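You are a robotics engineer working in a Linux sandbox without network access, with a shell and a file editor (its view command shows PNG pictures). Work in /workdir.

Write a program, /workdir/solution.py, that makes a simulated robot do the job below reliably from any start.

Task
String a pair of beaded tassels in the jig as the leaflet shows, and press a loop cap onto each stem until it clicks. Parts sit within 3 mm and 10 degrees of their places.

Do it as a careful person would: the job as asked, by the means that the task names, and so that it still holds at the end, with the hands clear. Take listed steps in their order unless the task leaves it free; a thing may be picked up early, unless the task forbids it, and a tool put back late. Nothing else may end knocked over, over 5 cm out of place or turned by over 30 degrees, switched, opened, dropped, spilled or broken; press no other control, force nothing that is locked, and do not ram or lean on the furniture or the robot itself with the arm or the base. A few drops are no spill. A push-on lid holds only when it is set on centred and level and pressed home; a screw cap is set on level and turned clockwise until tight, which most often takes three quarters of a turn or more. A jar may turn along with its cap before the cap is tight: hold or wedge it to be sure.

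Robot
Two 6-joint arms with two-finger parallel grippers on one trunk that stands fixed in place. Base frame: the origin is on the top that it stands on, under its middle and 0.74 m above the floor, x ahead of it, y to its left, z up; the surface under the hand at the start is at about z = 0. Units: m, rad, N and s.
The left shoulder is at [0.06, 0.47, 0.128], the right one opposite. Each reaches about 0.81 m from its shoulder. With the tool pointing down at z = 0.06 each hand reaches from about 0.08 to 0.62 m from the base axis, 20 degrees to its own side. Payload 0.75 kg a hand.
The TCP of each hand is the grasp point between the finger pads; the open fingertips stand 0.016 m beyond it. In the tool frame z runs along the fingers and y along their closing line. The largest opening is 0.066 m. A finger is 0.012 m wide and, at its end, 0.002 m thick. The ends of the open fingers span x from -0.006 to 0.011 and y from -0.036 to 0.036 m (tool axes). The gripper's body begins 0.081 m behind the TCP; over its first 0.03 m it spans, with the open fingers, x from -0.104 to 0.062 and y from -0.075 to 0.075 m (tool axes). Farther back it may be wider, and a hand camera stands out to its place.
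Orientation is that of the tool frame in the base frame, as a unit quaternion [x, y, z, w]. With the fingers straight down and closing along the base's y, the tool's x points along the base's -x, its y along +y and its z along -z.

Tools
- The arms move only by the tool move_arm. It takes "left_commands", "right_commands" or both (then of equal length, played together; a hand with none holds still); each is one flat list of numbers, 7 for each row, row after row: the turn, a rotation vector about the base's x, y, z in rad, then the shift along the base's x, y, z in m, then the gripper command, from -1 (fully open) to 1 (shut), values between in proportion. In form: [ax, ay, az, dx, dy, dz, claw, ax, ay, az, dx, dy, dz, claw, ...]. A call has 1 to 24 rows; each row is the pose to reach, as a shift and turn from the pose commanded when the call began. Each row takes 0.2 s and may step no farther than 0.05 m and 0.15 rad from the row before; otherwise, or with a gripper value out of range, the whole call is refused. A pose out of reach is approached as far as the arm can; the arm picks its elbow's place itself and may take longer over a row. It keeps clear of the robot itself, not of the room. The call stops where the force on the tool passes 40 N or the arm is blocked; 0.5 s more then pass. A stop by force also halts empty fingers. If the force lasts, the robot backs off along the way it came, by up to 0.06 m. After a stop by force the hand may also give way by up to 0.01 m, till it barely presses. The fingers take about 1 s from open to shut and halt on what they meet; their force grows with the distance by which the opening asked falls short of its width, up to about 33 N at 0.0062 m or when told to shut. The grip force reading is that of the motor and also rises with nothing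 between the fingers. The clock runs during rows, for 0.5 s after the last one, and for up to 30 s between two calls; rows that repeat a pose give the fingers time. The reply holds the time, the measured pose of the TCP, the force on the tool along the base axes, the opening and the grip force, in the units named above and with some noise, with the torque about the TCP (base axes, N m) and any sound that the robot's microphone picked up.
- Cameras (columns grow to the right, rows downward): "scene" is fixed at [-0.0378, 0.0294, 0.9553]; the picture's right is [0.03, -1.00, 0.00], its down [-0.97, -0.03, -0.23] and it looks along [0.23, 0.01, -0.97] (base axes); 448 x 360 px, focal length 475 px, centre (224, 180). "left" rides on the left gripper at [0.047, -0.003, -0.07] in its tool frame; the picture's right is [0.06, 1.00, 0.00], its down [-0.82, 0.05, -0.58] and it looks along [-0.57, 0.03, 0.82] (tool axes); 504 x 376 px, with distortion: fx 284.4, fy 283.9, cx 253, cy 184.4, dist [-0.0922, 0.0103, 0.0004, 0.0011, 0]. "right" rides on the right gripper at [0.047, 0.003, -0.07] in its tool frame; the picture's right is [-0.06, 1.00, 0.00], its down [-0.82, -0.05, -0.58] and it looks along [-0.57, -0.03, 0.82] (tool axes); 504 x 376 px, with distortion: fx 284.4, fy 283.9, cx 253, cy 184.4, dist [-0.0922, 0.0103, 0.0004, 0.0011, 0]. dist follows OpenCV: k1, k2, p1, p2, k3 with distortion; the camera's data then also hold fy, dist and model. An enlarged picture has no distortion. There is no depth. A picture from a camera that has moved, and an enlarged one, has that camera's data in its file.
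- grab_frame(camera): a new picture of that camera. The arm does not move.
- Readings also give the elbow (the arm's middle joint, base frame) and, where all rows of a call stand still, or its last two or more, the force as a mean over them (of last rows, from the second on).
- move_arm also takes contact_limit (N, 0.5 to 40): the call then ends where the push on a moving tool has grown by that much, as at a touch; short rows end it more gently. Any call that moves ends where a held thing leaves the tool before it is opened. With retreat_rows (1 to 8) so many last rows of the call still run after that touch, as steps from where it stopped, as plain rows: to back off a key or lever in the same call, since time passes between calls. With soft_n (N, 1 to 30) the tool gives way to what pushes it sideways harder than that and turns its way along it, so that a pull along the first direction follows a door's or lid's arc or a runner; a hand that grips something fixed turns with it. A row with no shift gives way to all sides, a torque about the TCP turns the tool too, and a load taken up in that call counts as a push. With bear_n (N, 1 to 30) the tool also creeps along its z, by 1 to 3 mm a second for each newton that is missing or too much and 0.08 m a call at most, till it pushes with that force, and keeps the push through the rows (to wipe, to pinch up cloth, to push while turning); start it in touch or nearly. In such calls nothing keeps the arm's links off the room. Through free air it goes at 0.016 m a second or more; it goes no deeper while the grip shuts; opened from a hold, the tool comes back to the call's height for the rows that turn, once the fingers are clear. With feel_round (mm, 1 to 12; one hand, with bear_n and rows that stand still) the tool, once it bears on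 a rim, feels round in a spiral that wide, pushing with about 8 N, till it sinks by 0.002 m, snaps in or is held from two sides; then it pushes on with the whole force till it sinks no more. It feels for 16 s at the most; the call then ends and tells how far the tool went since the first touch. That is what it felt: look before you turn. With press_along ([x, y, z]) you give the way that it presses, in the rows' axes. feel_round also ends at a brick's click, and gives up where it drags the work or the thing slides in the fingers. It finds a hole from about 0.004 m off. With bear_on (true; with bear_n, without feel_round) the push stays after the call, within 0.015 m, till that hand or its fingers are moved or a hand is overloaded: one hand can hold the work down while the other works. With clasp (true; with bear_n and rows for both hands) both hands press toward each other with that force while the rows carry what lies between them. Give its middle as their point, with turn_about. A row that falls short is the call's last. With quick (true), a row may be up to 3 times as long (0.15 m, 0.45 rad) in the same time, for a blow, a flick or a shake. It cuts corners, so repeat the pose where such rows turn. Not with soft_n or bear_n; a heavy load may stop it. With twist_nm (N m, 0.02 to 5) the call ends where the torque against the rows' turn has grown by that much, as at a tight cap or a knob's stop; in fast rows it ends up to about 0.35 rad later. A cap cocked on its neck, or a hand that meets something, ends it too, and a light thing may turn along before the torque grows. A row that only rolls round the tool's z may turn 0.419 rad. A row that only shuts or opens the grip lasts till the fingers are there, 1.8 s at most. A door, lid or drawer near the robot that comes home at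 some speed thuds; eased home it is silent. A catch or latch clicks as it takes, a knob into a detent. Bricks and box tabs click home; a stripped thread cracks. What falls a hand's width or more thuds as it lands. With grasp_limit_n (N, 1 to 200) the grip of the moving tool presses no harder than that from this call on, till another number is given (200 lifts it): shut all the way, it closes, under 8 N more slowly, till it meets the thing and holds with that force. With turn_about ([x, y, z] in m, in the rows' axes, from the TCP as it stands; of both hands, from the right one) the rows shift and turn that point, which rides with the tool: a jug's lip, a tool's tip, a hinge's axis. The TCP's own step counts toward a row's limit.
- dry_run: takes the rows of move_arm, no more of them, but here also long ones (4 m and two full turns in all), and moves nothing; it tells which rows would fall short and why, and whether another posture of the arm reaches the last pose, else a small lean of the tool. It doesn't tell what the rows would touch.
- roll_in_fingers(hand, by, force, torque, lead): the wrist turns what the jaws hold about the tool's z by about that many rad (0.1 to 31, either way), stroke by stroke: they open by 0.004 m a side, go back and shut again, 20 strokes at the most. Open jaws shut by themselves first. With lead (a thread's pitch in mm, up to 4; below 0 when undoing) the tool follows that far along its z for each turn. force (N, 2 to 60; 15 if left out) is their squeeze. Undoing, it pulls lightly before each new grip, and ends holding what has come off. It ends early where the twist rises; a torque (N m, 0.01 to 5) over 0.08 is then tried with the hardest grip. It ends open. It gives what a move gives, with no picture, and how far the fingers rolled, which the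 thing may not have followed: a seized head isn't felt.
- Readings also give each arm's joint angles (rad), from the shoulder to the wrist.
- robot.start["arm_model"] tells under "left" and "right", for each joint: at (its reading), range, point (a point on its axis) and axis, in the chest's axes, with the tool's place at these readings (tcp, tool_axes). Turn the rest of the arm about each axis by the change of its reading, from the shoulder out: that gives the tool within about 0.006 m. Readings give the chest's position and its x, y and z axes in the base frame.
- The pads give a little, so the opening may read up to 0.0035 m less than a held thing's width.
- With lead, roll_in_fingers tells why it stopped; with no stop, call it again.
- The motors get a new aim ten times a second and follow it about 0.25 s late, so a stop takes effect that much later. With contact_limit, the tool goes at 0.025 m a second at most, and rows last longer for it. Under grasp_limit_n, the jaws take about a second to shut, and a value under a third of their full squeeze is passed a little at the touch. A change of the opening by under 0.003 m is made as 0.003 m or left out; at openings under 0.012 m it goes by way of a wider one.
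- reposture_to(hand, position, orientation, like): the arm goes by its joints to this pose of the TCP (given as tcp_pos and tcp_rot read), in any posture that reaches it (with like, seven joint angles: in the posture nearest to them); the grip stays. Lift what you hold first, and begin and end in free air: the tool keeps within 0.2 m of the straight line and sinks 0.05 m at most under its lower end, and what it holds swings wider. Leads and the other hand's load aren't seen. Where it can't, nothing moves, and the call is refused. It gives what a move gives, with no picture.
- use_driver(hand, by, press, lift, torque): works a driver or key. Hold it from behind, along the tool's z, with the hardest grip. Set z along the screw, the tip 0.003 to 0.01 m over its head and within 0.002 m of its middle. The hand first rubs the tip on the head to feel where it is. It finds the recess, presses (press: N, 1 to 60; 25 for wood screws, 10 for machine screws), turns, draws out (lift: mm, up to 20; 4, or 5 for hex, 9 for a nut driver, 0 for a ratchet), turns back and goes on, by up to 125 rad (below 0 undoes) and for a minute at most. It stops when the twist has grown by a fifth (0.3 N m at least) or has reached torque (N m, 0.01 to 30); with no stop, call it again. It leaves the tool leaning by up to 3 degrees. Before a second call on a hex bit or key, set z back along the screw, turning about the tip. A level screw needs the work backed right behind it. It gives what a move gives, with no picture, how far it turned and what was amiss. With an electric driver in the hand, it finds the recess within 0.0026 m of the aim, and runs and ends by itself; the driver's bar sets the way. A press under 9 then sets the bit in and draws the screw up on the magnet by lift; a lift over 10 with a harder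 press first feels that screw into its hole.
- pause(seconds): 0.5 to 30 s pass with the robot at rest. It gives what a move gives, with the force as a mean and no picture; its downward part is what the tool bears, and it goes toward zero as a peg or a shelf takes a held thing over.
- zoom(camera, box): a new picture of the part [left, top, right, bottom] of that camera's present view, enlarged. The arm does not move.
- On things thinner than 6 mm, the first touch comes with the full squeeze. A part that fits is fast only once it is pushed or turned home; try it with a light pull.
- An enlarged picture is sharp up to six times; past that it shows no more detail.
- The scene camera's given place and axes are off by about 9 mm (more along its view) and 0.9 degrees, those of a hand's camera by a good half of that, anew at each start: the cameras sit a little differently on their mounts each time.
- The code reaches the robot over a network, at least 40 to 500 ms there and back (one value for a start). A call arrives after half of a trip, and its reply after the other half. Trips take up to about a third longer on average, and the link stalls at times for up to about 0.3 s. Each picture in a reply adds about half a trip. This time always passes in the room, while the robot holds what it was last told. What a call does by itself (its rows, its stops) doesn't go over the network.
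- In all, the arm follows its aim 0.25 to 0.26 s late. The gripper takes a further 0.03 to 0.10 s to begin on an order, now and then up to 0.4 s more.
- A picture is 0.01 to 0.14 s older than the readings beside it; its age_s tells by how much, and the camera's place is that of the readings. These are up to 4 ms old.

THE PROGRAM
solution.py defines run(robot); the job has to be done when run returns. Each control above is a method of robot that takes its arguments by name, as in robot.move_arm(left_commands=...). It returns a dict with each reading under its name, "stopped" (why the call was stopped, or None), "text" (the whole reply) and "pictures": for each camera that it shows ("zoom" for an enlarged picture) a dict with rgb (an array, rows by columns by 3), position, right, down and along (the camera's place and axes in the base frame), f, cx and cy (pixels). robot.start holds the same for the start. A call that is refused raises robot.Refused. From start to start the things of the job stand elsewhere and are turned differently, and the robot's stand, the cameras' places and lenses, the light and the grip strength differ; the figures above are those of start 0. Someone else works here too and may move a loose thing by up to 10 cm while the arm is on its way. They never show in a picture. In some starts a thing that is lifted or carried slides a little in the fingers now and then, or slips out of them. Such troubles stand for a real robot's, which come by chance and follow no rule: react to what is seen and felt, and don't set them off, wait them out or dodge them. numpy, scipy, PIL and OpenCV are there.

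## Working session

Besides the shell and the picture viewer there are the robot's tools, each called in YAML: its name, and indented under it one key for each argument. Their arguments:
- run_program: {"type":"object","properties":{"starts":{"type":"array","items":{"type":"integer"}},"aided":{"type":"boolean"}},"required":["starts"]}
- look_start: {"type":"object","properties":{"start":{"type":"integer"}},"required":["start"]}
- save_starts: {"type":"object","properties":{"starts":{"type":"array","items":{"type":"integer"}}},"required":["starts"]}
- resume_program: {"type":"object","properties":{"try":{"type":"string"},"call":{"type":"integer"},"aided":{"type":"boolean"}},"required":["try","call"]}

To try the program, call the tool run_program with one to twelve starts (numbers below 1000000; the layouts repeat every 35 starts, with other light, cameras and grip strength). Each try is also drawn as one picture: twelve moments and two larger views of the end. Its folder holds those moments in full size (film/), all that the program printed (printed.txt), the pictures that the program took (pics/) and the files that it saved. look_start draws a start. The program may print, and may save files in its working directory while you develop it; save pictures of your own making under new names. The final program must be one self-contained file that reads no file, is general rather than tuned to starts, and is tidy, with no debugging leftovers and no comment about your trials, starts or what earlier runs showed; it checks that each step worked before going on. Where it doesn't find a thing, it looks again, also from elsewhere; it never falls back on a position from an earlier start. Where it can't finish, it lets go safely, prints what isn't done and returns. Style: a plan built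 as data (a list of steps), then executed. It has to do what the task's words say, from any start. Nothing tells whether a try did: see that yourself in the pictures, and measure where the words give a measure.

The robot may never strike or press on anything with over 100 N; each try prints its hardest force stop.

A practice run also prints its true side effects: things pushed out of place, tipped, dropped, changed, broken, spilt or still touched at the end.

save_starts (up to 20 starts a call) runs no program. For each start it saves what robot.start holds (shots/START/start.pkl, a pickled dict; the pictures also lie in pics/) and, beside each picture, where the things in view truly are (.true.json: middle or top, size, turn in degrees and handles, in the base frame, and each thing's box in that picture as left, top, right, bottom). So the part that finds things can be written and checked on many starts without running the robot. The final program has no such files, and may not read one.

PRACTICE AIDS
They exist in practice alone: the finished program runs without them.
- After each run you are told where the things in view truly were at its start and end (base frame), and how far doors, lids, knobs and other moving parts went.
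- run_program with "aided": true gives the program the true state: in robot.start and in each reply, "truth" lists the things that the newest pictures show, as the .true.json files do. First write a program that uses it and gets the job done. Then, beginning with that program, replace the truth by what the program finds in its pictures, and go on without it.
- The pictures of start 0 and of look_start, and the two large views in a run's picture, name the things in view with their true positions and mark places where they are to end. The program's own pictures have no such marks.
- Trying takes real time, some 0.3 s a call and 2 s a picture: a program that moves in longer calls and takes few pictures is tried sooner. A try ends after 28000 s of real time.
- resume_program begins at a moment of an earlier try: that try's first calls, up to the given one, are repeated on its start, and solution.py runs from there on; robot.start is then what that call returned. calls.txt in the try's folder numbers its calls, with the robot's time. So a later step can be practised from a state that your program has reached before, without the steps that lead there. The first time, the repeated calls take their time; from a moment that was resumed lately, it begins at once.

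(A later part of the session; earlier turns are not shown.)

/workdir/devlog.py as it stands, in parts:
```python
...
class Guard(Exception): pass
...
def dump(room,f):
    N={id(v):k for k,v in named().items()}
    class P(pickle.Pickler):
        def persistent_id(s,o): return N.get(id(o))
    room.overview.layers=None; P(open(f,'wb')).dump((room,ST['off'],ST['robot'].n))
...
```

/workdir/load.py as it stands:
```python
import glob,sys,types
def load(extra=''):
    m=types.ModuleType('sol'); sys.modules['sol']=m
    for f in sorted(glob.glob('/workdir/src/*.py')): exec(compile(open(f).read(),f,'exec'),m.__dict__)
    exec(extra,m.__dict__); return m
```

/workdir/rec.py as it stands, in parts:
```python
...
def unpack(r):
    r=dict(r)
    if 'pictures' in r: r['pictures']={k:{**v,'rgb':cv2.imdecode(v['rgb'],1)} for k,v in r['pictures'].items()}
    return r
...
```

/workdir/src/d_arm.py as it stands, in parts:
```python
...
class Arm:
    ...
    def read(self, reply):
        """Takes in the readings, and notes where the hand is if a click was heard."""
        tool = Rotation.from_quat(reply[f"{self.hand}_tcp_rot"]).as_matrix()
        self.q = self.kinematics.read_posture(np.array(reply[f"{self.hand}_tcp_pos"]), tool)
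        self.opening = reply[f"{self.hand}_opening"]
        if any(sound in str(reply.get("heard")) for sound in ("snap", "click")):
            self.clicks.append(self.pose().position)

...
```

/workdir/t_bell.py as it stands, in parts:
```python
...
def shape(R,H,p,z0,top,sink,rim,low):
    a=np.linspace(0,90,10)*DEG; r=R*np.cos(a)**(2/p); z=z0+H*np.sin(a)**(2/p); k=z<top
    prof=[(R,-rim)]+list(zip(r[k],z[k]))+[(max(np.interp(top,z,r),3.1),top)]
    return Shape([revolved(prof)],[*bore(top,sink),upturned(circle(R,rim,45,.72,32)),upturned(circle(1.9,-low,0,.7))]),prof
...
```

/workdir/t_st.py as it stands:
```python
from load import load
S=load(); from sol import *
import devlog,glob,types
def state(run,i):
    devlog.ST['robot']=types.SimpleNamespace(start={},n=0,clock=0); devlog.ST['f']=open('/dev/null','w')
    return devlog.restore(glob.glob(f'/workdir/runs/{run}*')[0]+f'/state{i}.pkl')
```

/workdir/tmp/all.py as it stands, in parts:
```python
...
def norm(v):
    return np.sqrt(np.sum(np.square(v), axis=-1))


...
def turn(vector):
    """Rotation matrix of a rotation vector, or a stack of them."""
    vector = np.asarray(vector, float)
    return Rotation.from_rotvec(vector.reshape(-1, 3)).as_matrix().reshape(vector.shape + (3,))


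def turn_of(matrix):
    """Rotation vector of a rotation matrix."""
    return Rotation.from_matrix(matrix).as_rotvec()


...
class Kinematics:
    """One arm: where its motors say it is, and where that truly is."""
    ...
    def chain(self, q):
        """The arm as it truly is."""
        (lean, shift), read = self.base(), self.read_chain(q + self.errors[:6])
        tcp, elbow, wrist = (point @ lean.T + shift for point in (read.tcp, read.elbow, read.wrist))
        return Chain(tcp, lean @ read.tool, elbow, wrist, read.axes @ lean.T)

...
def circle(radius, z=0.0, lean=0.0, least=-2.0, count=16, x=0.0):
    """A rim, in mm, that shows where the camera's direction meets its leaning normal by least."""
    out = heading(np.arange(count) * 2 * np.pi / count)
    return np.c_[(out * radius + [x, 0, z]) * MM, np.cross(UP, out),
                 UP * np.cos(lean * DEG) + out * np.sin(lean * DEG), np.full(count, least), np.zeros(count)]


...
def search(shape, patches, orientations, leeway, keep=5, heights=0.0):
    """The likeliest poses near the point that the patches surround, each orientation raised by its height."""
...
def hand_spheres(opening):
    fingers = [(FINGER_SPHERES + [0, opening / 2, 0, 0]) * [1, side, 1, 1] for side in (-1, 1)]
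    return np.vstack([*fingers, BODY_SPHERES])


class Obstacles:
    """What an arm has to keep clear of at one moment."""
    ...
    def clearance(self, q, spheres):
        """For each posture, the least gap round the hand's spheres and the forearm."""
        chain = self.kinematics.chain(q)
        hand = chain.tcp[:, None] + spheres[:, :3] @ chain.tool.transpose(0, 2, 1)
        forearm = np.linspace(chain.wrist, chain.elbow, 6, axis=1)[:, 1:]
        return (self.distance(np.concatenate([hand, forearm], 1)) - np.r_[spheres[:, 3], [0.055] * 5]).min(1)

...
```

```bash
cd /workdir; cat > tmp/t.py <<'E'
from t_st import *
import pickle,re,collections,rec,types
D=pickle.load(open('runs/020_start6/dry.pkl','rb')); st=rec.unpack(rec.read('runs/020_start6')[0][2]); K=Kinematics(st,'left')
print(collections.Counter(re.sub(r'[-\d.]+','#',t)[:150] for r,t in D).most_common(8))
room=types.SimpleNamespace(boxes=lambda:[],overview=types.SimpleNamespace(at=lambda im,p:np.ones(p.shape[:-1])),clutter=None)
ob=Obstacles(room,types.SimpleNamespace(kinematics=K),ROBOT_COLUMNS); sp=hand_spheres(.03)
np.set_printoptions(precision=2)
ok=np.array([r[-1] for r,t in D if 'every row' in t]); bad=[]
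for r,t in D:
    if 'body' in t:
        k=int(re.search(r'row (\d+)',t)[1])-1; bad.append(r[k])
bad=np.array(bad); print(len(ok),len(bad)); pickle.dump((ok,bad),open('tmp/okbad.pkl','wb'))
cl=ob.clearance(bad,sp); ch=K.chain(bad)
for i in np.argsort(-cl)[:40]: print(bad[i],ch.tcp[i],round(cl[i]*1e3),'wrist',ch.wrist[i]-K.shoulder)
print(np.percentile(ok[:,2],[50,90,99,100]))
E
PYTHONPATH=.:$PYTHONPATH python3 tmp/t.py
```

```text
[('every row is in reach', 401), ('left hand would fall short: row #, #, #, #, #, #, #, #, #, #, #, #, #, #, #, #, # (row #: joint # at its end (# is at the shoulder); short by # m and ', 40), ("left hand would fall short: row # (row #: the arm would meet the robot's body; short by # m and # rad; no clear posture reaches the last pose from her", 30), ("left hand would fall short: row #, # (row #: the arm would meet the robot's body; short by # m and # rad; no clear posture reaches the last pose from ", 15), ('left hand would fall short: row #, #, #, #, #, #, #, #, #, #, #, #, #, #, #, #, #, # (row #: joint # at its end (# is at the shoulder); short by # m a', 12), ("left hand would fall short: row #, #, # (row #: the arm would meet the robot's body; short by # m and # rad; no clear posture reaches the last pose fr", 2)]
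401 47
[ 1.23 -0.21  2.5  -0.21  1.37 -0.62] [0.14 0.37 0.07] 29 wrist [ 0.07 -0.21  0.11]
[ 1.06 -0.2   2.48  0.05  1.39  0.28] [0.11 0.35 0.07] 29 wrist [ 0.11 -0.2   0.11]
[ 0.04 -0.23  2.52  0.22  1.35  0.19] [0.18 0.42 0.06] 25 wrist [ 0.22 -0.01  0.11]
[ 0.01 -0.31  2.66  0.32  1.04  0.32] [0.2  0.41 0.03] 13 wrist [ 0.18 -0.    0.09]
[ 0.83 -0.13  2.51 -0.2   1.34 -0.02] [0.17 0.41 0.05] 13 wrist [ 0.15 -0.17  0.09]
[ 0.64 -0.28  2.78  1.    0.87  1.04] [0.12 0.27 0.04] 13 wrist [ 0.12 -0.09  0.06]
[ 0.92 -0.27  2.57 -0.02  1.21  0.66] [0.14 0.37 0.05] 12 wrist [ 0.12 -0.16  0.1 ]
[ 0.27 -0.22  2.66  0.48  1.05  0.13] [0.17 0.36 0.03] 12 wrist [ 0.18 -0.05  0.08]
[ 0.78 -0.39  2.62 -0.12  1.13  0.99] [0.17 0.39 0.05] 11 wrist [ 0.13 -0.12  0.11]
[ 0.97 -0.37  2.58  0.15  1.28  0.66] [0.11 0.35 0.06] 10 wrist [ 0.11 -0.15  0.12]
[ 0.75 -0.43  2.65  0.03  1.02 -2.26] [0.17 0.37 0.05] 10 wrist [ 0.12 -0.11  0.12]
[-0.1  -0.29  2.7   0.45  1.01  0.08] [0.2  0.41 0.03] 10 wrist [0.17 0.02 0.08]
[ 1.04 -0.31  2.63 -0.11  1.03 -1.89] [0.15 0.35 0.03] 9 wrist [ 0.09 -0.16  0.1 ]
[ 0.33 -0.32  2.59 -0.05  1.14 -1.99] [0.19 0.43 0.05] 9 wrist [ 0.18 -0.06  0.11]
[ 0.95 -0.26  2.61 -0.33  1.2  -0.56] [0.18 0.41 0.05] 9 wrist [ 0.11 -0.16  0.09]
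[ 0.94 -0.34  2.58 -0.16  1.24 -0.09] [0.16 0.39 0.06] 8 wrist [ 0.11 -0.15  0.12]
[ 1.41 -0.17  2.55 -0.04  1.28 -0.61] [0.09 0.35 0.04] 8 wrist [ 0.04 -0.21  0.09]
[ 0.97 -0.45  2.64 -0.33  1.17 -0.11] [0.18 0.4  0.06] 8 wrist [ 0.09 -0.14  0.12]
[ 0.38 -0.28  2.64 -0.07  1.02 -0.79] [0.19 0.43 0.03] 6 wrist [ 0.17 -0.07  0.09]
[ 0.86 -0.37  2.56 -0.03  1.3   2.15] [0.15 0.38 0.07] 6 wrist [ 0.13 -0.15  0.13]
[ 0.47 -0.25  2.58 -0.06  1.21 -0.15] [0.18 0.42 0.04] 6 wrist [ 0.18 -0.09  0.1 ]
[ 0.01 -0.22  2.67  0.4   1.04  0.09] [0.18 0.4  0.02] 5 wrist [ 0.18 -0.    0.07]
[ 0.59 -0.17  2.55  0.16  1.26  0.43] [0.14 0.38 0.04] 5 wrist [ 0.18 -0.12  0.09]
[ 1.36 -0.27  2.55 -0.17  1.39  0.24] [0.11 0.37 0.07] 5 wrist [ 0.04 -0.2   0.11]
[ 0.65 -0.35  2.61 -0.2   1.21  2.71] [0.18 0.42 0.05] 4 wrist [ 0.15 -0.11  0.11]
[ 0.7  -0.08  2.5  -0.13  1.28 -0.01] [0.17 0.41 0.04] 4 wrist [ 0.18 -0.15  0.08]
[ 0.55 -0.38  2.69 -0.1   1.01  0.71] [0.18 0.41 0.03] 4 wrist [ 0.14 -0.09  0.1 ]
[ 1.26 -0.11  2.68 -0.82  0.91 -0.37] [0.22 0.35 0.02] 2 wrist [ 0.06 -0.18  0.05]
[ 0.79 -0.37  2.78  0.63  0.58 -2.01] [0.15 0.29 0.02] 2 wrist [ 0.1  -0.1   0.08]
[ 0.52 -0.18  2.61 -0.22  1.11  2.14] [0.19 0.44 0.03] 2 wrist [ 0.18 -0.1   0.08]
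[ 0.41 -0.42  2.59  0.02  1.19 -1.63] [0.18 0.41 0.06] -1 wrist [ 0.17 -0.07  0.13]
[ 0.93 -0.37  2.65  0.11  1.02  1.6 ] [0.13 0.34 0.04] -1 wrist [ 0.1  -0.14  0.11]
[ 0.89 -0.51  2.79  0.15  0.71 -1.25] [0.15 0.33 0.03] -2 wrist [ 0.08 -0.1   0.1 ]
[0.32 0.04 2.5  0.25 1.26 0.51] [0.16 0.39 0.02] -2 wrist [ 0.23 -0.08  0.05]
[ 1.11 -0.18  2.59  0.15  1.22  0.3 ] [0.09 0.36 0.04] -2 wrist [ 0.09 -0.18  0.08]
[ 0.02 -0.39  2.8   0.54  0.73 -1.28] [0.22 0.4  0.02] -2 wrist [ 0.14 -0.    0.08]
[ 0.5  -0.39  2.74  0.53  0.97 -2.76] [0.14 0.33 0.04] -3 wrist [ 0.14 -0.07  0.09]
[ 0.86 -0.46  2.63 -0.04  1.16  0.27] [0.15 0.38 0.06] -3 wrist [ 0.11 -0.13  0.13]
[ 1.54 -0.17  2.58 -0.12  1.18 -0.64] [0.09 0.35 0.03] -3 wrist [ 0.01 -0.21  0.08]
[ 0.65 -0.41  2.78  0.15  0.67  0.62] [0.18 0.35 0.02] -3 wrist [ 0.11 -0.09  0.08]
[2.45 2.69 2.79 2.91]
```

```bash
cd /workdir; cat > tmp/t.py <<'E'
from t_st import *
import pickle,re,collections,rec,types
st=rec.unpack(rec.read('runs/020_start6')[0][2]); K=Kinematics(st,'left'); ok,bad=pickle.load(open('tmp/okbad.pkl','rb'))
np.set_printoptions(precision=0)
print(K.shoulder*1e3)
for nm,Q in(('bad',bad),('ok',ok)):
    ch=K.chain(Q); rows=[]
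    for i in range(len(Q)):
        s=(K.shoulder-ch.tcp[i])@ch.tool[i]; rows.append(np.r_[s*1e3,norm((ch.tcp[i]-K.shoulder)[:2])*1e3,Q[i,2]/DEG])
    rows=np.array(rows); globals()[nm+'r']=rows
im=np.full((700,1400,3),255,np.uint8)
for rows,c in((okr,(0,160,0)),(badr,(0,0,255))):
    for r in rows:
        cv2.circle(im,(int(350+r[0]*1.5),int(350+r[1]*1.5)),3,c,-1)
        cv2.circle(im,(int(1050+r[0]*1.5),int(350+r[2]*1.5)),3,c,-1) if abs(r[1])<60 else 0
for k in(50,100,150,200): cv2.circle(im,(350,350),int(k*1.5),(200,200,200)); cv2.circle(im,(1050,350),int(k*1.5),(200,200,200))
cv2.imwrite('tmp/a.png',im)
E
PYTHONPATH=.:$PYTHONPATH python3 tmp/t.py
```

```text
[ 60. 470. 128.]
```

View /workdir/tmp/a.png

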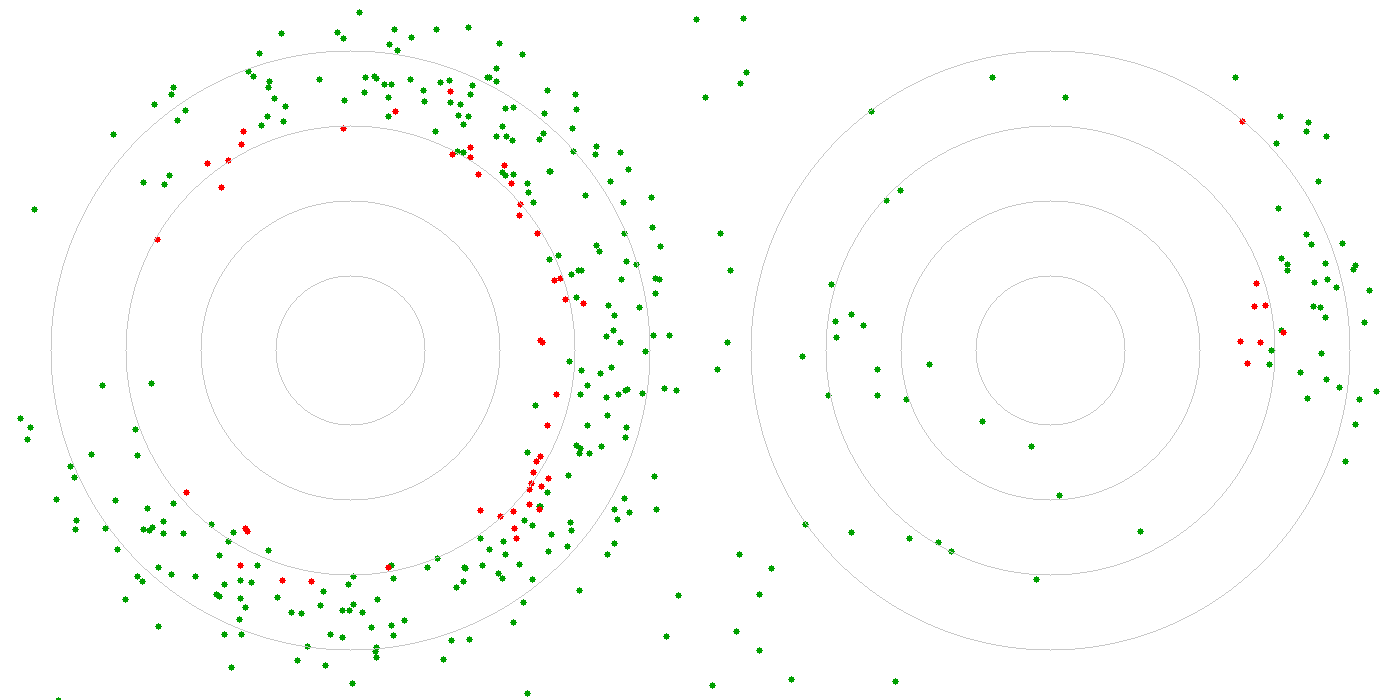

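```bash
cd /workdir; cat > tmp/t.py <<'E'
from t_st import *
import pickle,re,collections,rec,types
st=rec.unpack(rec.read('runs/020_start6')[0][2]); K=Kinematics(st,'left'); ok,bad=pickle.load(open('tmp/okbad.pkl','rb'))
room=types.SimpleNamespace(boxes=lambda:[],overview=types.SimpleNamespace(at=lambda im,p:np.ones(p.shape[:-1])),clutter=None)
sp=hand_spheres(.03); near=norm((K.chain(ok).tcp-K.shoulder)[:,:2])<.24; ok=ok[near]
extra=np.array([[0.351,-0.511,2.735,0.412,0.857,-1.496],[0.876, -0.227, 2.611, -0.18, 0.887, 2.543]])
for R in(.075,.085,.09,.095,.1):
  for H in(.17,.2,.24):
    ob=Obstacles(room,types.SimpleNamespace(kinematics=K),[(.06,.47,R,H),(.06,.47,.11,.025)])
    print(R,H,'bad passing',(ob.clearance(bad,sp)>0).sum(),len(bad),'ok passing',(ob.clearance(ok,sp)>0).sum(),len(ok),ob.clearance(extra,sp)*1e3)
# capsule round the upper arm
def cap(Q,rad):
    ch=K.chain(Q); P=ch.tcp[:,None]+sp[:,:3]@ch.tool.transpose(0,2,1); S=np.linspace(K.shoulder+0*ch.elbow,ch.elbow,8,axis=1)[:,:4]
    return (norm(P[:,:,None]-S[:,None])-sp[:,3:]).min((1,2))-rad
for rad in(.06,.07,.08,.09,.1): print(rad,(cap(bad,rad)>0).sum(),(cap(ok,rad)>0).sum(),cap(extra,rad)*1e3)
E
PYTHONPATH=.:$PYTHONPATH python3 tmp/t.py
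```

```text
0.075 0.17 bad passing 30 47 ok passing 227 256 [6. 2.]
0.075 0.2 bad passing 29 47 ok passing 225 256 [6. 2.]
0.075 0.24 bad passing 26 47 ok passing 196 256 [-16.   2.]
0.085 0.17 bad passing 20 47 ok passing 214 256 [-4.  2.]
0.085 0.2 bad passing 18 47 ok passing 210 256 [-4.  2.]
0.085 0.24 bad passing 16 47 ok passing 177 256 [-20.3   2. ]
0.09 0.17 bad passing 16 47 ok passing 202 256 [-9.  2.]
0.09 0.2 bad passing 14 47 ok passing 196 256 [-9.  2.]
0.09 0.24 bad passing 11 47 ok passing 164 256 [-21.5   2. ]
0.095 0.17 bad passing 12 47 ok passing 183 256 [-14.   2.]
0.095 0.2 bad passing 11 47 ok passing 178 256 [-14.   2.]
0.095 0.24 bad passing 8 47 ok passing 151 256 [-22.1   2. ]
0.1 0.17 bad passing 9 47 ok passing 160 256 [-19.   -0.3]
0.1 0.2 bad passing 8 47 ok passing 156 256 [-19.   -0.3]
0.1 0.24 bad passing 7 47 ok passing 132 256 [-22.1  -0.3]
0.06 46 255 [20.9 41.9]
0.07 45 253 [10.9 31.9]
0.08 37 233 [ 0.9 21.9]
0.09 22 212 [-9.1 11.9]
0.1 13 176 [-19.1   1.9]
```

```bash
cd /workdir; cat > tmp/t.py <<'E'
from t_st import *
import rec
L=rec.read('runs/019_start6'); st=rec.unpack(L[0][2])
for h in HANDS:
  K=Kinematics(st,h); P=np.array(st[h+'_tcp_pos']); R=Rotation.from_quat(st[h+'_tcp_rot']).as_matrix()
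  for i,(n,k,r) in enumerate(L):
    if n!='move_arm' or h+'_commands' not in k: continue
    rows=np.reshape(k[h+'_commands'],(-1,7)); p=np.array(r[h+'_tcp_pos']); m=Rotation.from_quat(r[h+'_tcp_rot']).as_matrix()
    short=[l for l in r['text'].split('\n') if 'out of reach' in l]
    P=P+rows[-1,3:6]; R=turn(rows[-1,:3])@R
    if short or r['stopped']: P,R=p,m
    if 296<i<400 and (h=='left' and i<346 or i>376): print(h,i,((P-p)*1e3).round(0),(turn_of(R@m.T)*1e3).round(0),[s[:5]+s[55:150] for s in short],(r['stopped'] or '')[:20])
E
PYTHONPATH=.:$PYTHONPATH python3 tmp/t.py
```

```text
left 298 [ 2.  0. -4.] [-27.  -3.   5.] [] 
left 300 [ 1. -0. -4.] [-14.   9.  -4.] [] 
left 302 [ 1. -1. -5.] [  8. -18.   6.] [] 
left 304 [0. 0. 0.] [0. 0. 0.] ["left n: row 2 (row 2: the arm would meet the robot's body; short by 0.009 m and 0.017 rad)"] 
left 305 [0. 0. 0.] [0. 0. 0.] ["left n: row 1 (row 1: the arm would meet the robot's body; short by 0.005 m and 0.017 rad)"] 
left 306 [0. 0. 0.] [0. 0. 0.] ["left n: row 2 (row 2: the arm would meet the robot's body; short by 0.006 m and 0.0 rad)"] 
left 307 [0. 0. 0.] [0. 0. 0.] ["left n: row 1 (row 1: the arm would meet the robot's body; short by 0.005 m and 0.0 rad)"] 
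left 308 [0. 0. 0.] [0. 0. 0.] ["left n: row 1 (row 1: the arm would meet the robot's body; short by 0.005 m and 0.017 rad)"] 
left 309 [ 0. -0.  1.] [ 1. -4. -1.] [] 
left 310 [1. 0. 1.] [ 1. -4.  3.] [] 
left 311 [ 4. -2.  4.] [-9. -7. -5.] [] 
left 312 [ 2. -3.  2.] [-9. -7.  1.] [] 
left 313 [ 2. -3.  2.] [-9. -7.  1.] [] 
left 315 [1. 1. 1.] [-12. -10.   2.] [] 
left 317 [-1.  1.  0.] [-0. -2. -5.] [] 
left 319 [ 0.  1. -0.] [ 2. -3. -3.] [] 
left 320 [ 5. -3.  3.] [-14. -12.   4.] [] 
left 321 [-0.  0. -0.] [-2. -5.  2.] [] 
left 322 [ 3. -3.  2.] [-14.  -9.  -0.] [] 
left 323 [ 3. -3.  2.] [-12.  -8.  -5.] [] 
left 324 [ 3. -3.  2.] [-12.  -8.   0.] [] 
left 325 [ 4. -4.  6.] [-21. -16.  -3.] [] 
left 327 [0. 0. 0.] [0. 0. 0.] [] stopped in row 11 (l
left 328 [ 0. -0.  0.] [-2. -1.  2.] [] 
left 329 [ 3.  0. -4.] [2. 9. 3.] [] 
left 330 [ 2.  2. -6.] [-41. -31. -10.] [] 
left 331 [ 2.  1. -3.] [-33.  19.  -3.] [] 
left 332 [ 2. -1. -8.] [-35.  10.   6.] [] 
left 333 [ 3. -3. -9.] [-41.  10.  -1.] [] 
left 334 [  2.   1. -11.] [-29.  13.  -3.] [] 
left 335 [ 3. -2. -9.] [-31.  12.   3.] [] 
left 336 [ 3. -2. -8.] [-35.   6.   8.] [] 
left 337 [ 3. -2. -8.] [-37.   8.   5.] [] 
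left 338 [ 3. -4.  3.] [-60.   2.   1.] [] 
left 339 [ 1.  0. -1.] [-50.  -2.   5.] [] 
left 341 [0. 0. 0.] [0. 0. 0.] ['left n: row 14 (row 14: joint 5 at its end (1 is at the shoulder); short by 0.01 m and 0.052 rad)'] 
left 342 [ 3. -4. -3.] [-15.  11.   8.] [] 
left 343 [ 0. -1. -1.] [-37. -22.   3.] [] 
left 377 [0. 0. 1.] [4. 0. 1.] [] 
left 380 [0. 0. 0.] [0. 0. 0.] ['rightan: row 1 (row 1: joint 5 at its end (1 is at the shoulder); short by 0.007 m and 0.07 rad)'] 
left 381 [0. 0. 0.] [0. 0. 0.] ['rightan: row 9 (row 9: joint 5 at its end (1 is at the shoulder); short by 0.01 m and 0.017 rad)'] 
left 383 [0. 0. 0.] [0. 0. 0.] ['left n: row 17 (row 17: the arm is stretched; short by 0.011 m and 0.087 rad)'] 
left 385 [0. 0. 0.] [0. 0. 0.] ['left n: row 3 (row 3: joint 5 at its end (1 is at the shoulder); short by 0.021 m and 0.07 rad)'] 
left 387 [0. 0. 0.] [0. 0. 0.] ['rightan: row 1 (row 1: joint 6 at its end (1 is at the shoulder); short by 0.008 m and 0.14 rad)'] 
left 388 [0. 0. 0.] [0. 0. 0.] ['rightan: row 1 (row 1: joint 6 at its end (1 is at the shoulder); short by 0.009 m and 0.14 rad)'] 
left 389 [0. 0. 0.] [0. 0. 0.] ['rightan: row 1 (row 1: joint 6 at its end (1 is at the shoulder); short by 0.009 m and 0.14 rad)'] 
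left 390 [0. 0. 0.] [0. 0. 0.] ['rightan: row 1 (row 1: joint 6 at its end (1 is at the shoulder); short by 0.01 m and 0.14 rad)'] 
left 393 [0. 0. 0.] [0. 0. 0.] ['left n: row 1 (row 1: joint 5 at its end (1 is at the shoulder); short by 0.029 m and 0.052 rad)', 'rightan: row 1 (row 1: joint 6 at its end (1 is at the shoulder); short by 0.008 m and 0.122 rad)'] 
left 394 [0. 0. 0.] [0. 0. 0.] ['rightan: row 2 (row 2: joint 6 at its end (1 is at the shoulder); short by 0.006 m and 0.07 rad)'] 
left 397 [0. 0. 0.] [0. 0. 0.] ['left n: row 1 (row 1: joint 5 at its end (1 is at the shoulder); short by 0.021 m and 0.087 rad)'] 
left 398 [-0. -0. -1.] [-1. -1. -0.] [] 
right 377 [ 0.  0. -0.] [ 0. -1. -3.] [] 
right 380 [0. 0. 0.] [0. 0. 0.] ['rightan: row 1 (row 1: joint 5 at its end (1 is at the shoulder); short by 0.007 m and 0.07 rad)'] 
right 381 [0. 0. 0.] [0. 0. 0.] ['rightan: row 9 (row 9: joint 5 at its end (1 is at the shoulder); short by 0.01 m and 0.017 rad)'] 
right 382 [0. 0. 0.] [0. 0. 0.] ['rightan: row 11 (row 11: joint 6 at its end (1 is at the shoulder); short by 0.006 m and 0.035 rad)'] 
right 386 [0. 0. 0.] [0. 0. 0.] ['rightan: row 1 (row 1: joint 6 at its end (1 is at the shoulder); short by 0.013 m and 0.122 rad)'] 
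right 387 [0. 0. 0.] [0. 0. 0.] ['rightan: row 1 (row 1: joint 6 at its end (1 is at the shoulder); short by 0.008 m and 0.14 rad)'] 
right 388 [0. 0. 0.] [0. 0. 0.] ['rightan: row 1 (row 1: joint 6 at its end (1 is at the shoulder); short by 0.009 m and 0.14 rad)'] 
right 389 [0. 0. 0.] [0. 0. 0.] ['rightan: row 1 (row 1: joint 6 at its end (1 is at the shoulder); short by 0.009 m and 0.14 rad)'] 
right 390 [0. 0. 0.] [0. 0. 0.] ['rightan: row 1 (row 1: joint 6 at its end (1 is at the shoulder); short by 0.01 m and 0.14 rad)'] 
right 393 [0. 0. 0.] [0. 0. 0.] ['left n: row 1 (row 1: joint 5 at its end (1 is at the shoulder); short by 0.029 m and 0.052 rad)', 'rightan: row 1 (row 1: joint 6 at its end (1 is at the shoulder); short by 0.008 m and 0.122 rad)'] 
right 394 [0. 0. 0.] [0. 0. 0.] ['rightan: row 2 (row 2: joint 6 at its end (1 is at the shoulder); short by 0.006 m and 0.07 rad)'] 
right 397 [0. 0. 0.] [0. 0. 0.] ['left n: row 1 (row 1: joint 5 at its end (1 is at the shoulder); short by 0.021 m and 0.087 rad)'] 
right 398 [-1. -1.  1.] [-24. -17.   4.] [] 
```

```bash
cd /workdir && ls && wc -l src/*.py && cat mk.sh && cat src/a_base.py src/b_kin.py
```

```text
__pycache__
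an.py
an2.py
an3.py
calls.py
dev.py
devlog.py
ed.py
exp1.py
exp2.py
exp3.py
exp4.py
exp5.py
exp7.py
full.py
kin.py
load.py
mk.sh
mk_near.py
mont.py
near.py
old
opt_survey.py
pics
plot_lay.py
rec.py
rep.py
res.py
runs
sfm.py
shots
show.sh
solution.py
src
start0
sv.py
t_bell.py
t_big.py
t_cal.py
t_col.py
t_det.py
t_fing.py
t_fit.py
t_fr.py
t_fr2.py
t_grip.py
t_k.py
t_mc.py
t_near.py
t_ov.py
t_plan.py
t_rep.py
t_scene.py
t_shape.py
t_shots.py
t_st.py
t_tas.py
t_tip.py
t_x.py
tab.py
tmp
viz.py
vw.py
   75 src/a_base.py
  168 src/b_kin.py
  130 src/c_cal.py
  173 src/c_fit.py
   99 src/c_things.py
  163 src/c_u_scene.py
  156 src/d_arm.py
   93 src/e_room.py
  230 src/e_stock.py
  166 src/f_grasp.py
  142 src/g_look.py
  192 src/h_skills.py
   78 src/i_cap.py
   93 src/j_job.py
 1958 total
cat > /workdir/solution.py <<F
import sys; sys.path.insert(0,'/workdir'); sys.dont_write_bytecode=True
import rec, $1
def run(robot): $1.main(rec.Rec(robot))
F
"""Strings a pair of beaded tassels in the jig and presses a loop cap onto each stem."""
import contextlib
import copy
import itertools
from collections import namedtuple

import cv2
import numpy as np
from scipy import ndimage
from scipy.sparse.csgraph import dijkstra
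from scipy.spatial.transform import Rotation

MM = 0.001
DEG = np.pi / 180
X, Y, UP = np.eye(3)
HANDS = ("left", "right")


class Trouble(Exception):
    """A step did not go as it should."""


# ---------------------------------------------------------------- geometry

def norm(v):
    return np.sqrt(np.sum(np.square(v), axis=-1))


def unit(v):
    return np.asarray(v) / np.maximum(norm(v), 1e-12)[..., None]


def turn(vector):
    """Rotation matrix of a rotation vector, or a stack of them."""
    vector = np.asarray(vector, float)
    return Rotation.from_rotvec(vector.reshape(-1, 3)).as_matrix().reshape(vector.shape + (3,))


def turn_of(matrix):
    """Rotation vector of a rotation matrix."""
    return Rotation.from_matrix(matrix).as_rotvec()


def about(axis, angle):
    """Rotation matrices about the base's x (0), y (1) or z (2)."""
    i, j = (axis + 1) % 3, (axis + 2) % 3
    matrix = np.zeros(np.shape(angle) + (3, 3))
    matrix[..., axis, axis] = 1
    matrix[..., i, i] = matrix[..., j, j] = np.cos(angle)
    matrix[..., j, i] = np.sin(angle)
    matrix[..., i, j] = -matrix[..., j, i]
    return matrix


def swing(start, end):
    """The least rotation that takes one direction to another."""
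    return turn(unit(np.cross(start, end) + 1e-9 * X) * angle_between(start, end)[..., None])


def angle_between(a, b):
    return np.arccos(np.clip(np.sum(unit(a) * unit(b), axis=-1), -1, 1))


def heading(angle):
    return np.stack([np.cos(angle), np.sin(angle), np.zeros_like(angle)], -1)


def tool_axes(yaw, pitch=0.0, roll=0.0):
    """Fingers down, camera on the side away from yaw; a positive pitch lifts the camera's side."""
    return about(2, yaw) @ about(1, pitch) @ about(0, roll) @ np.diag([-1.0, 1, -1])


def grid(*ranges):
    """Every combination of the values, one a row."""
    return np.stack(np.meshgrid(*ranges, indexing="ij"), -1).reshape(-1, len(ranges))


# ---------------------------------------------------------------- arm model

JOINTS = [0, 1, 3, 4, 5, 6]
# Errors of an arm's readings: joint zeros, base turn and shift, camera turn and shift.
ERROR_SPREAD = np.repeat([0.01, 0.04, 0.008, 0.005, 0.007, 0.004], 3)
Chain = namedtuple("Chain", "tcp tool elbow wrist axes")


class Kinematics:
    """One arm: where its motors say it is, and where that truly is."""

    def __init__(self, start, hand):
        model = start["arm_model"][hand]
        points = np.array(model["point"])[JOINTS] + start["chest position"]
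        tcp = np.add(model["tcp"], start["chest position"])
        tool = Rotation.from_matrix(np.array(model["tool_axes"]).T).as_matrix()
        self.limits = np.array(model["range"])[JOINTS]
        self.shoulder = points[1]
        forward, bone = unit(np.cross(model["axis"][1], UP)), points[2] - points[1]
        self.upper_arm = np.array([bone @ forward, 0, bone[2]]) @ about(1, model["at"][1])
        self.forearm, self.hand = norm(points[4] - points[2]), norm(tcp - points[4])
        position, axes = camera_pose(start["pictures"][hand])
        self.mount = (position - tcp) @ tool, tool.T @ axes
        self.errors = np.zeros(len(ERROR_SPREAD))

    def read_chain(self, q):
        """The arm as its motors tell it, for one posture or a stack of them."""
        links = [about(2, -q[..., 0])]
        for i, (axis, sense) in enumerate([(1, 1), (1, 1), (2, -1), (1, 1), (2, -1)], 1):
            links.append(links[-1] @ about(axis, sense * q[..., i]))
        elbow = self.shoulder + links[1] @ self.upper_arm
        wrist = elbow + links[2][..., 2] * self.forearm
        axes = [-links[0][..., 2], links[1][..., 1], links[2][..., 1],
                -links[3][..., 2], links[4][..., 1], -links[5][..., 2]]
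        return Chain(wrist + links[5][..., 2] * self.hand, links[5], elbow, wrist, np.stack(axes, -2))

    def read_posture(self, tcp, tool):
        """Inverse of read_chain, with the elbow up; out of reach, the arm is stretched."""
        x, y, z = np.moveaxis(tcp - tool[..., 2] * self.hand - self.shoulder, -1, 0)
        out, upper = np.hypot(x, y), norm(self.upper_arm)
        crook = np.arctan2(self.upper_arm[0], self.upper_arm[2])
        cosine = (out ** 2 + z ** 2 - upper ** 2 - self.forearm ** 2) / (2 * upper * self.forearm)
        bend = np.arccos(np.clip(cosine, -1, 1))
        rise = np.arctan2(out, z) - np.arctan2(self.forearm * np.sin(bend), upper + self.forearm * np.cos(bend))
        m = about(1, -rise - bend) @ about(2, -np.arctan2(y, x)) @ tool
        return np.stack([-np.arctan2(y, x), rise - crook, bend + crook,
                         -np.arctan2(m[..., 1, 2], m[..., 0, 2]), np.arccos(np.clip(m[..., 2, 2], -1, 1)),
                         -np.arctan2(m[..., 2, 1], -m[..., 2, 0])], -1)

    def base(self):
        lean = turn(self.errors[6:9])
        return lean, self.shoulder + self.errors[9:12] - lean @ self.shoulder

    def chain(self, q):
        """The arm as it truly is."""
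        (lean, shift), read = self.base(), self.read_chain(q + self.errors[:6])
        tcp, elbow, wrist = (point @ lean.T + shift for point in (read.tcp, read.elbow, read.wrist))
        return Chain(tcp, lean @ read.tool, elbow, wrist, read.axes @ lean.T)

    def posture(self, tcp, tool):
        """Joint readings that truly put the tool at a pose."""
        lean, shift = self.base()
        return self.read_posture((tcp - shift) @ lean, lean.T @ tool) - self.errors[:6]

    def carry(self, rotation, shift):
        """Expresses the arm in another frame."""
        lean = rotation @ self.base()[0]
        self.errors[9:12] = rotation @ (self.shoulder + self.errors[9:12]) + shift - self.shoulder
        self.errors[6:9] = turn_of(lean)

    def camera_in_tool(self):
        return self.mount[0] + self.errors[15:18], turn(self.errors[12:15]) @ self.mount[1]

    def camera_twists(self, q):
        """Turn and shift of the camera for a unit of each error."""
        chain, none, each = self.chain(q), np.zeros((3, 3)), np.eye(3)
        position = chain.tcp + chain.tool @ self.camera_in_tool()[0]
        pivots = np.array([self.shoulder] * 2 + [chain.elbow] + [chain.wrist] * 3)
        return np.vstack([np.c_[chain.axes, np.cross(chain.axes, position - pivots)],
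                          np.c_[each, np.cross(each, position - self.shoulder)], np.c_[none, each],
                          np.c_[chain.tool.T, none], np.c_[none, chain.tool.T]])


# ---------------------------------------------------------------- pictures

# Corners of a finger in the tool's axes, y counted outward from half the opening; the tip first.
FINGER = np.array([(8.7, 0, 15.3), (-1, 0, 16), (8.7, 1.7, 15.3), (-1, 1.7, 16), (-29, 6, -50), (22, 5, -40),
                   (-26, 26, -42), (19, 23, -32), (30, 6, -50), (30, 28, -50), (-29, 28, -55)]) * MM


def finger_points(corners, side, opening):
    return (corners + Y * opening / 2) * [1, side, 1]


def camera_pose(picture):
    axes = np.c_[picture["right"], picture["down"], picture["along"]]
    return np.array(picture["position"], float), Rotation.from_matrix(axes).as_matrix()


def sample(image, pixels):
    """Bilinear values at rows of pixels; zero outside."""
    return cv2.remap(image, pixels.astype(np.float32), None, cv2.INTER_LINEAR)


class View:
    """A picture of a hand's camera, free of distortion, with the camera's true pose."""

    def __init__(self, picture, kinematics, opening):
        self.kinematics, self.opening = kinematics, opening
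        self.rgb, self.f = np.ascontiguousarray(picture["rgb"]), float(picture["f"])
        self.centre = np.array([picture["cx"], picture["cy"]]) - 0.5
        if picture.get("dist") is not None:
            lens = self.lens()
            lens[1, 1] = picture.get("fy", self.f)
            maps = cv2.initUndistortRectifyMap(lens, np.array(picture["dist"], float), None, self.lens(),
                                               self.rgb.shape[1::-1], cv2.CV_32FC1)
            self.rgb = cv2.remap(self.rgb, *maps, cv2.INTER_CUBIC, borderMode=cv2.BORDER_REPLICATE)
        position, axes = camera_pose(picture)
        tool = axes @ kinematics.mount[1].T
        self.q = kinematics.read_posture(position - tool @ kinematics.mount[0], tool)
        self.place()

    def place(self):
        self.tcp, self.tool = self.kinematics.chain(self.q)[:2]
        position, axes = self.kinematics.camera_in_tool()
        self.position, self.axes = self.tcp + self.tool @ position, self.tool @ axes

    def in_tool(self):
        """The same view with the tool's axes as its frame."""
        view = copy.copy(self)
        view.tcp, view.tool = np.zeros(3), np.eye(3)
        view.position, view.axes = self.kinematics.camera_in_tool()
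        return view

    def lens(self):
        return np.array([[self.f, 0, self.centre[0]], [0, self.f, self.centre[1]], [0, 0, 1]])

    def depth(self, points):
        return (points - self.position) @ self.axes[:, 2]

    def pixels(self, points):
        local = (points - self.position) @ self.axes
        return self.centre + self.f * local[..., :2] / np.maximum(local[..., 2:], MM)

    def rays(self, pixels):
        flat = (np.asarray(pixels, float) - self.centre) / self.f
        return unit(np.concatenate([flat, np.ones_like(flat[..., :1])], -1) @ self.axes.T)

    def shift_rates(self, points):
        """Pixels that each point moves for a unit of shift along x, y and z."""
        local = (points - self.position) @ self.axes
        rates = self.axes.T[:2] - local[:, :2, None] / local[:, 2:, None] * self.axes[:, 2]
        return rates * self.f / local[:, 2:, None]

    def free(self, margin):
        """1 where no finger hides the picture."""
        mask = np.ones(self.rgb.shape[:2], np.uint8)
        for side in (-1, 1):
            corners = self.pixels(self.tcp + finger_points(FINGER, side, self.opening) @ self.tool.T)
            hull = cv2.convexHull(np.round(corners).astype(np.int32))
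            cv2.fillConvexPoly(mask, hull, 0)
            cv2.polylines(mask, [hull], True, 0, 1 + int(2 * margin * self.f / 0.09))
        return mask

    def shows(self, points, margin=2 * MM):
        return sample(self.free(margin), self.pixels(np.reshape(points, (1, -1, 3))))[0] > 0
```

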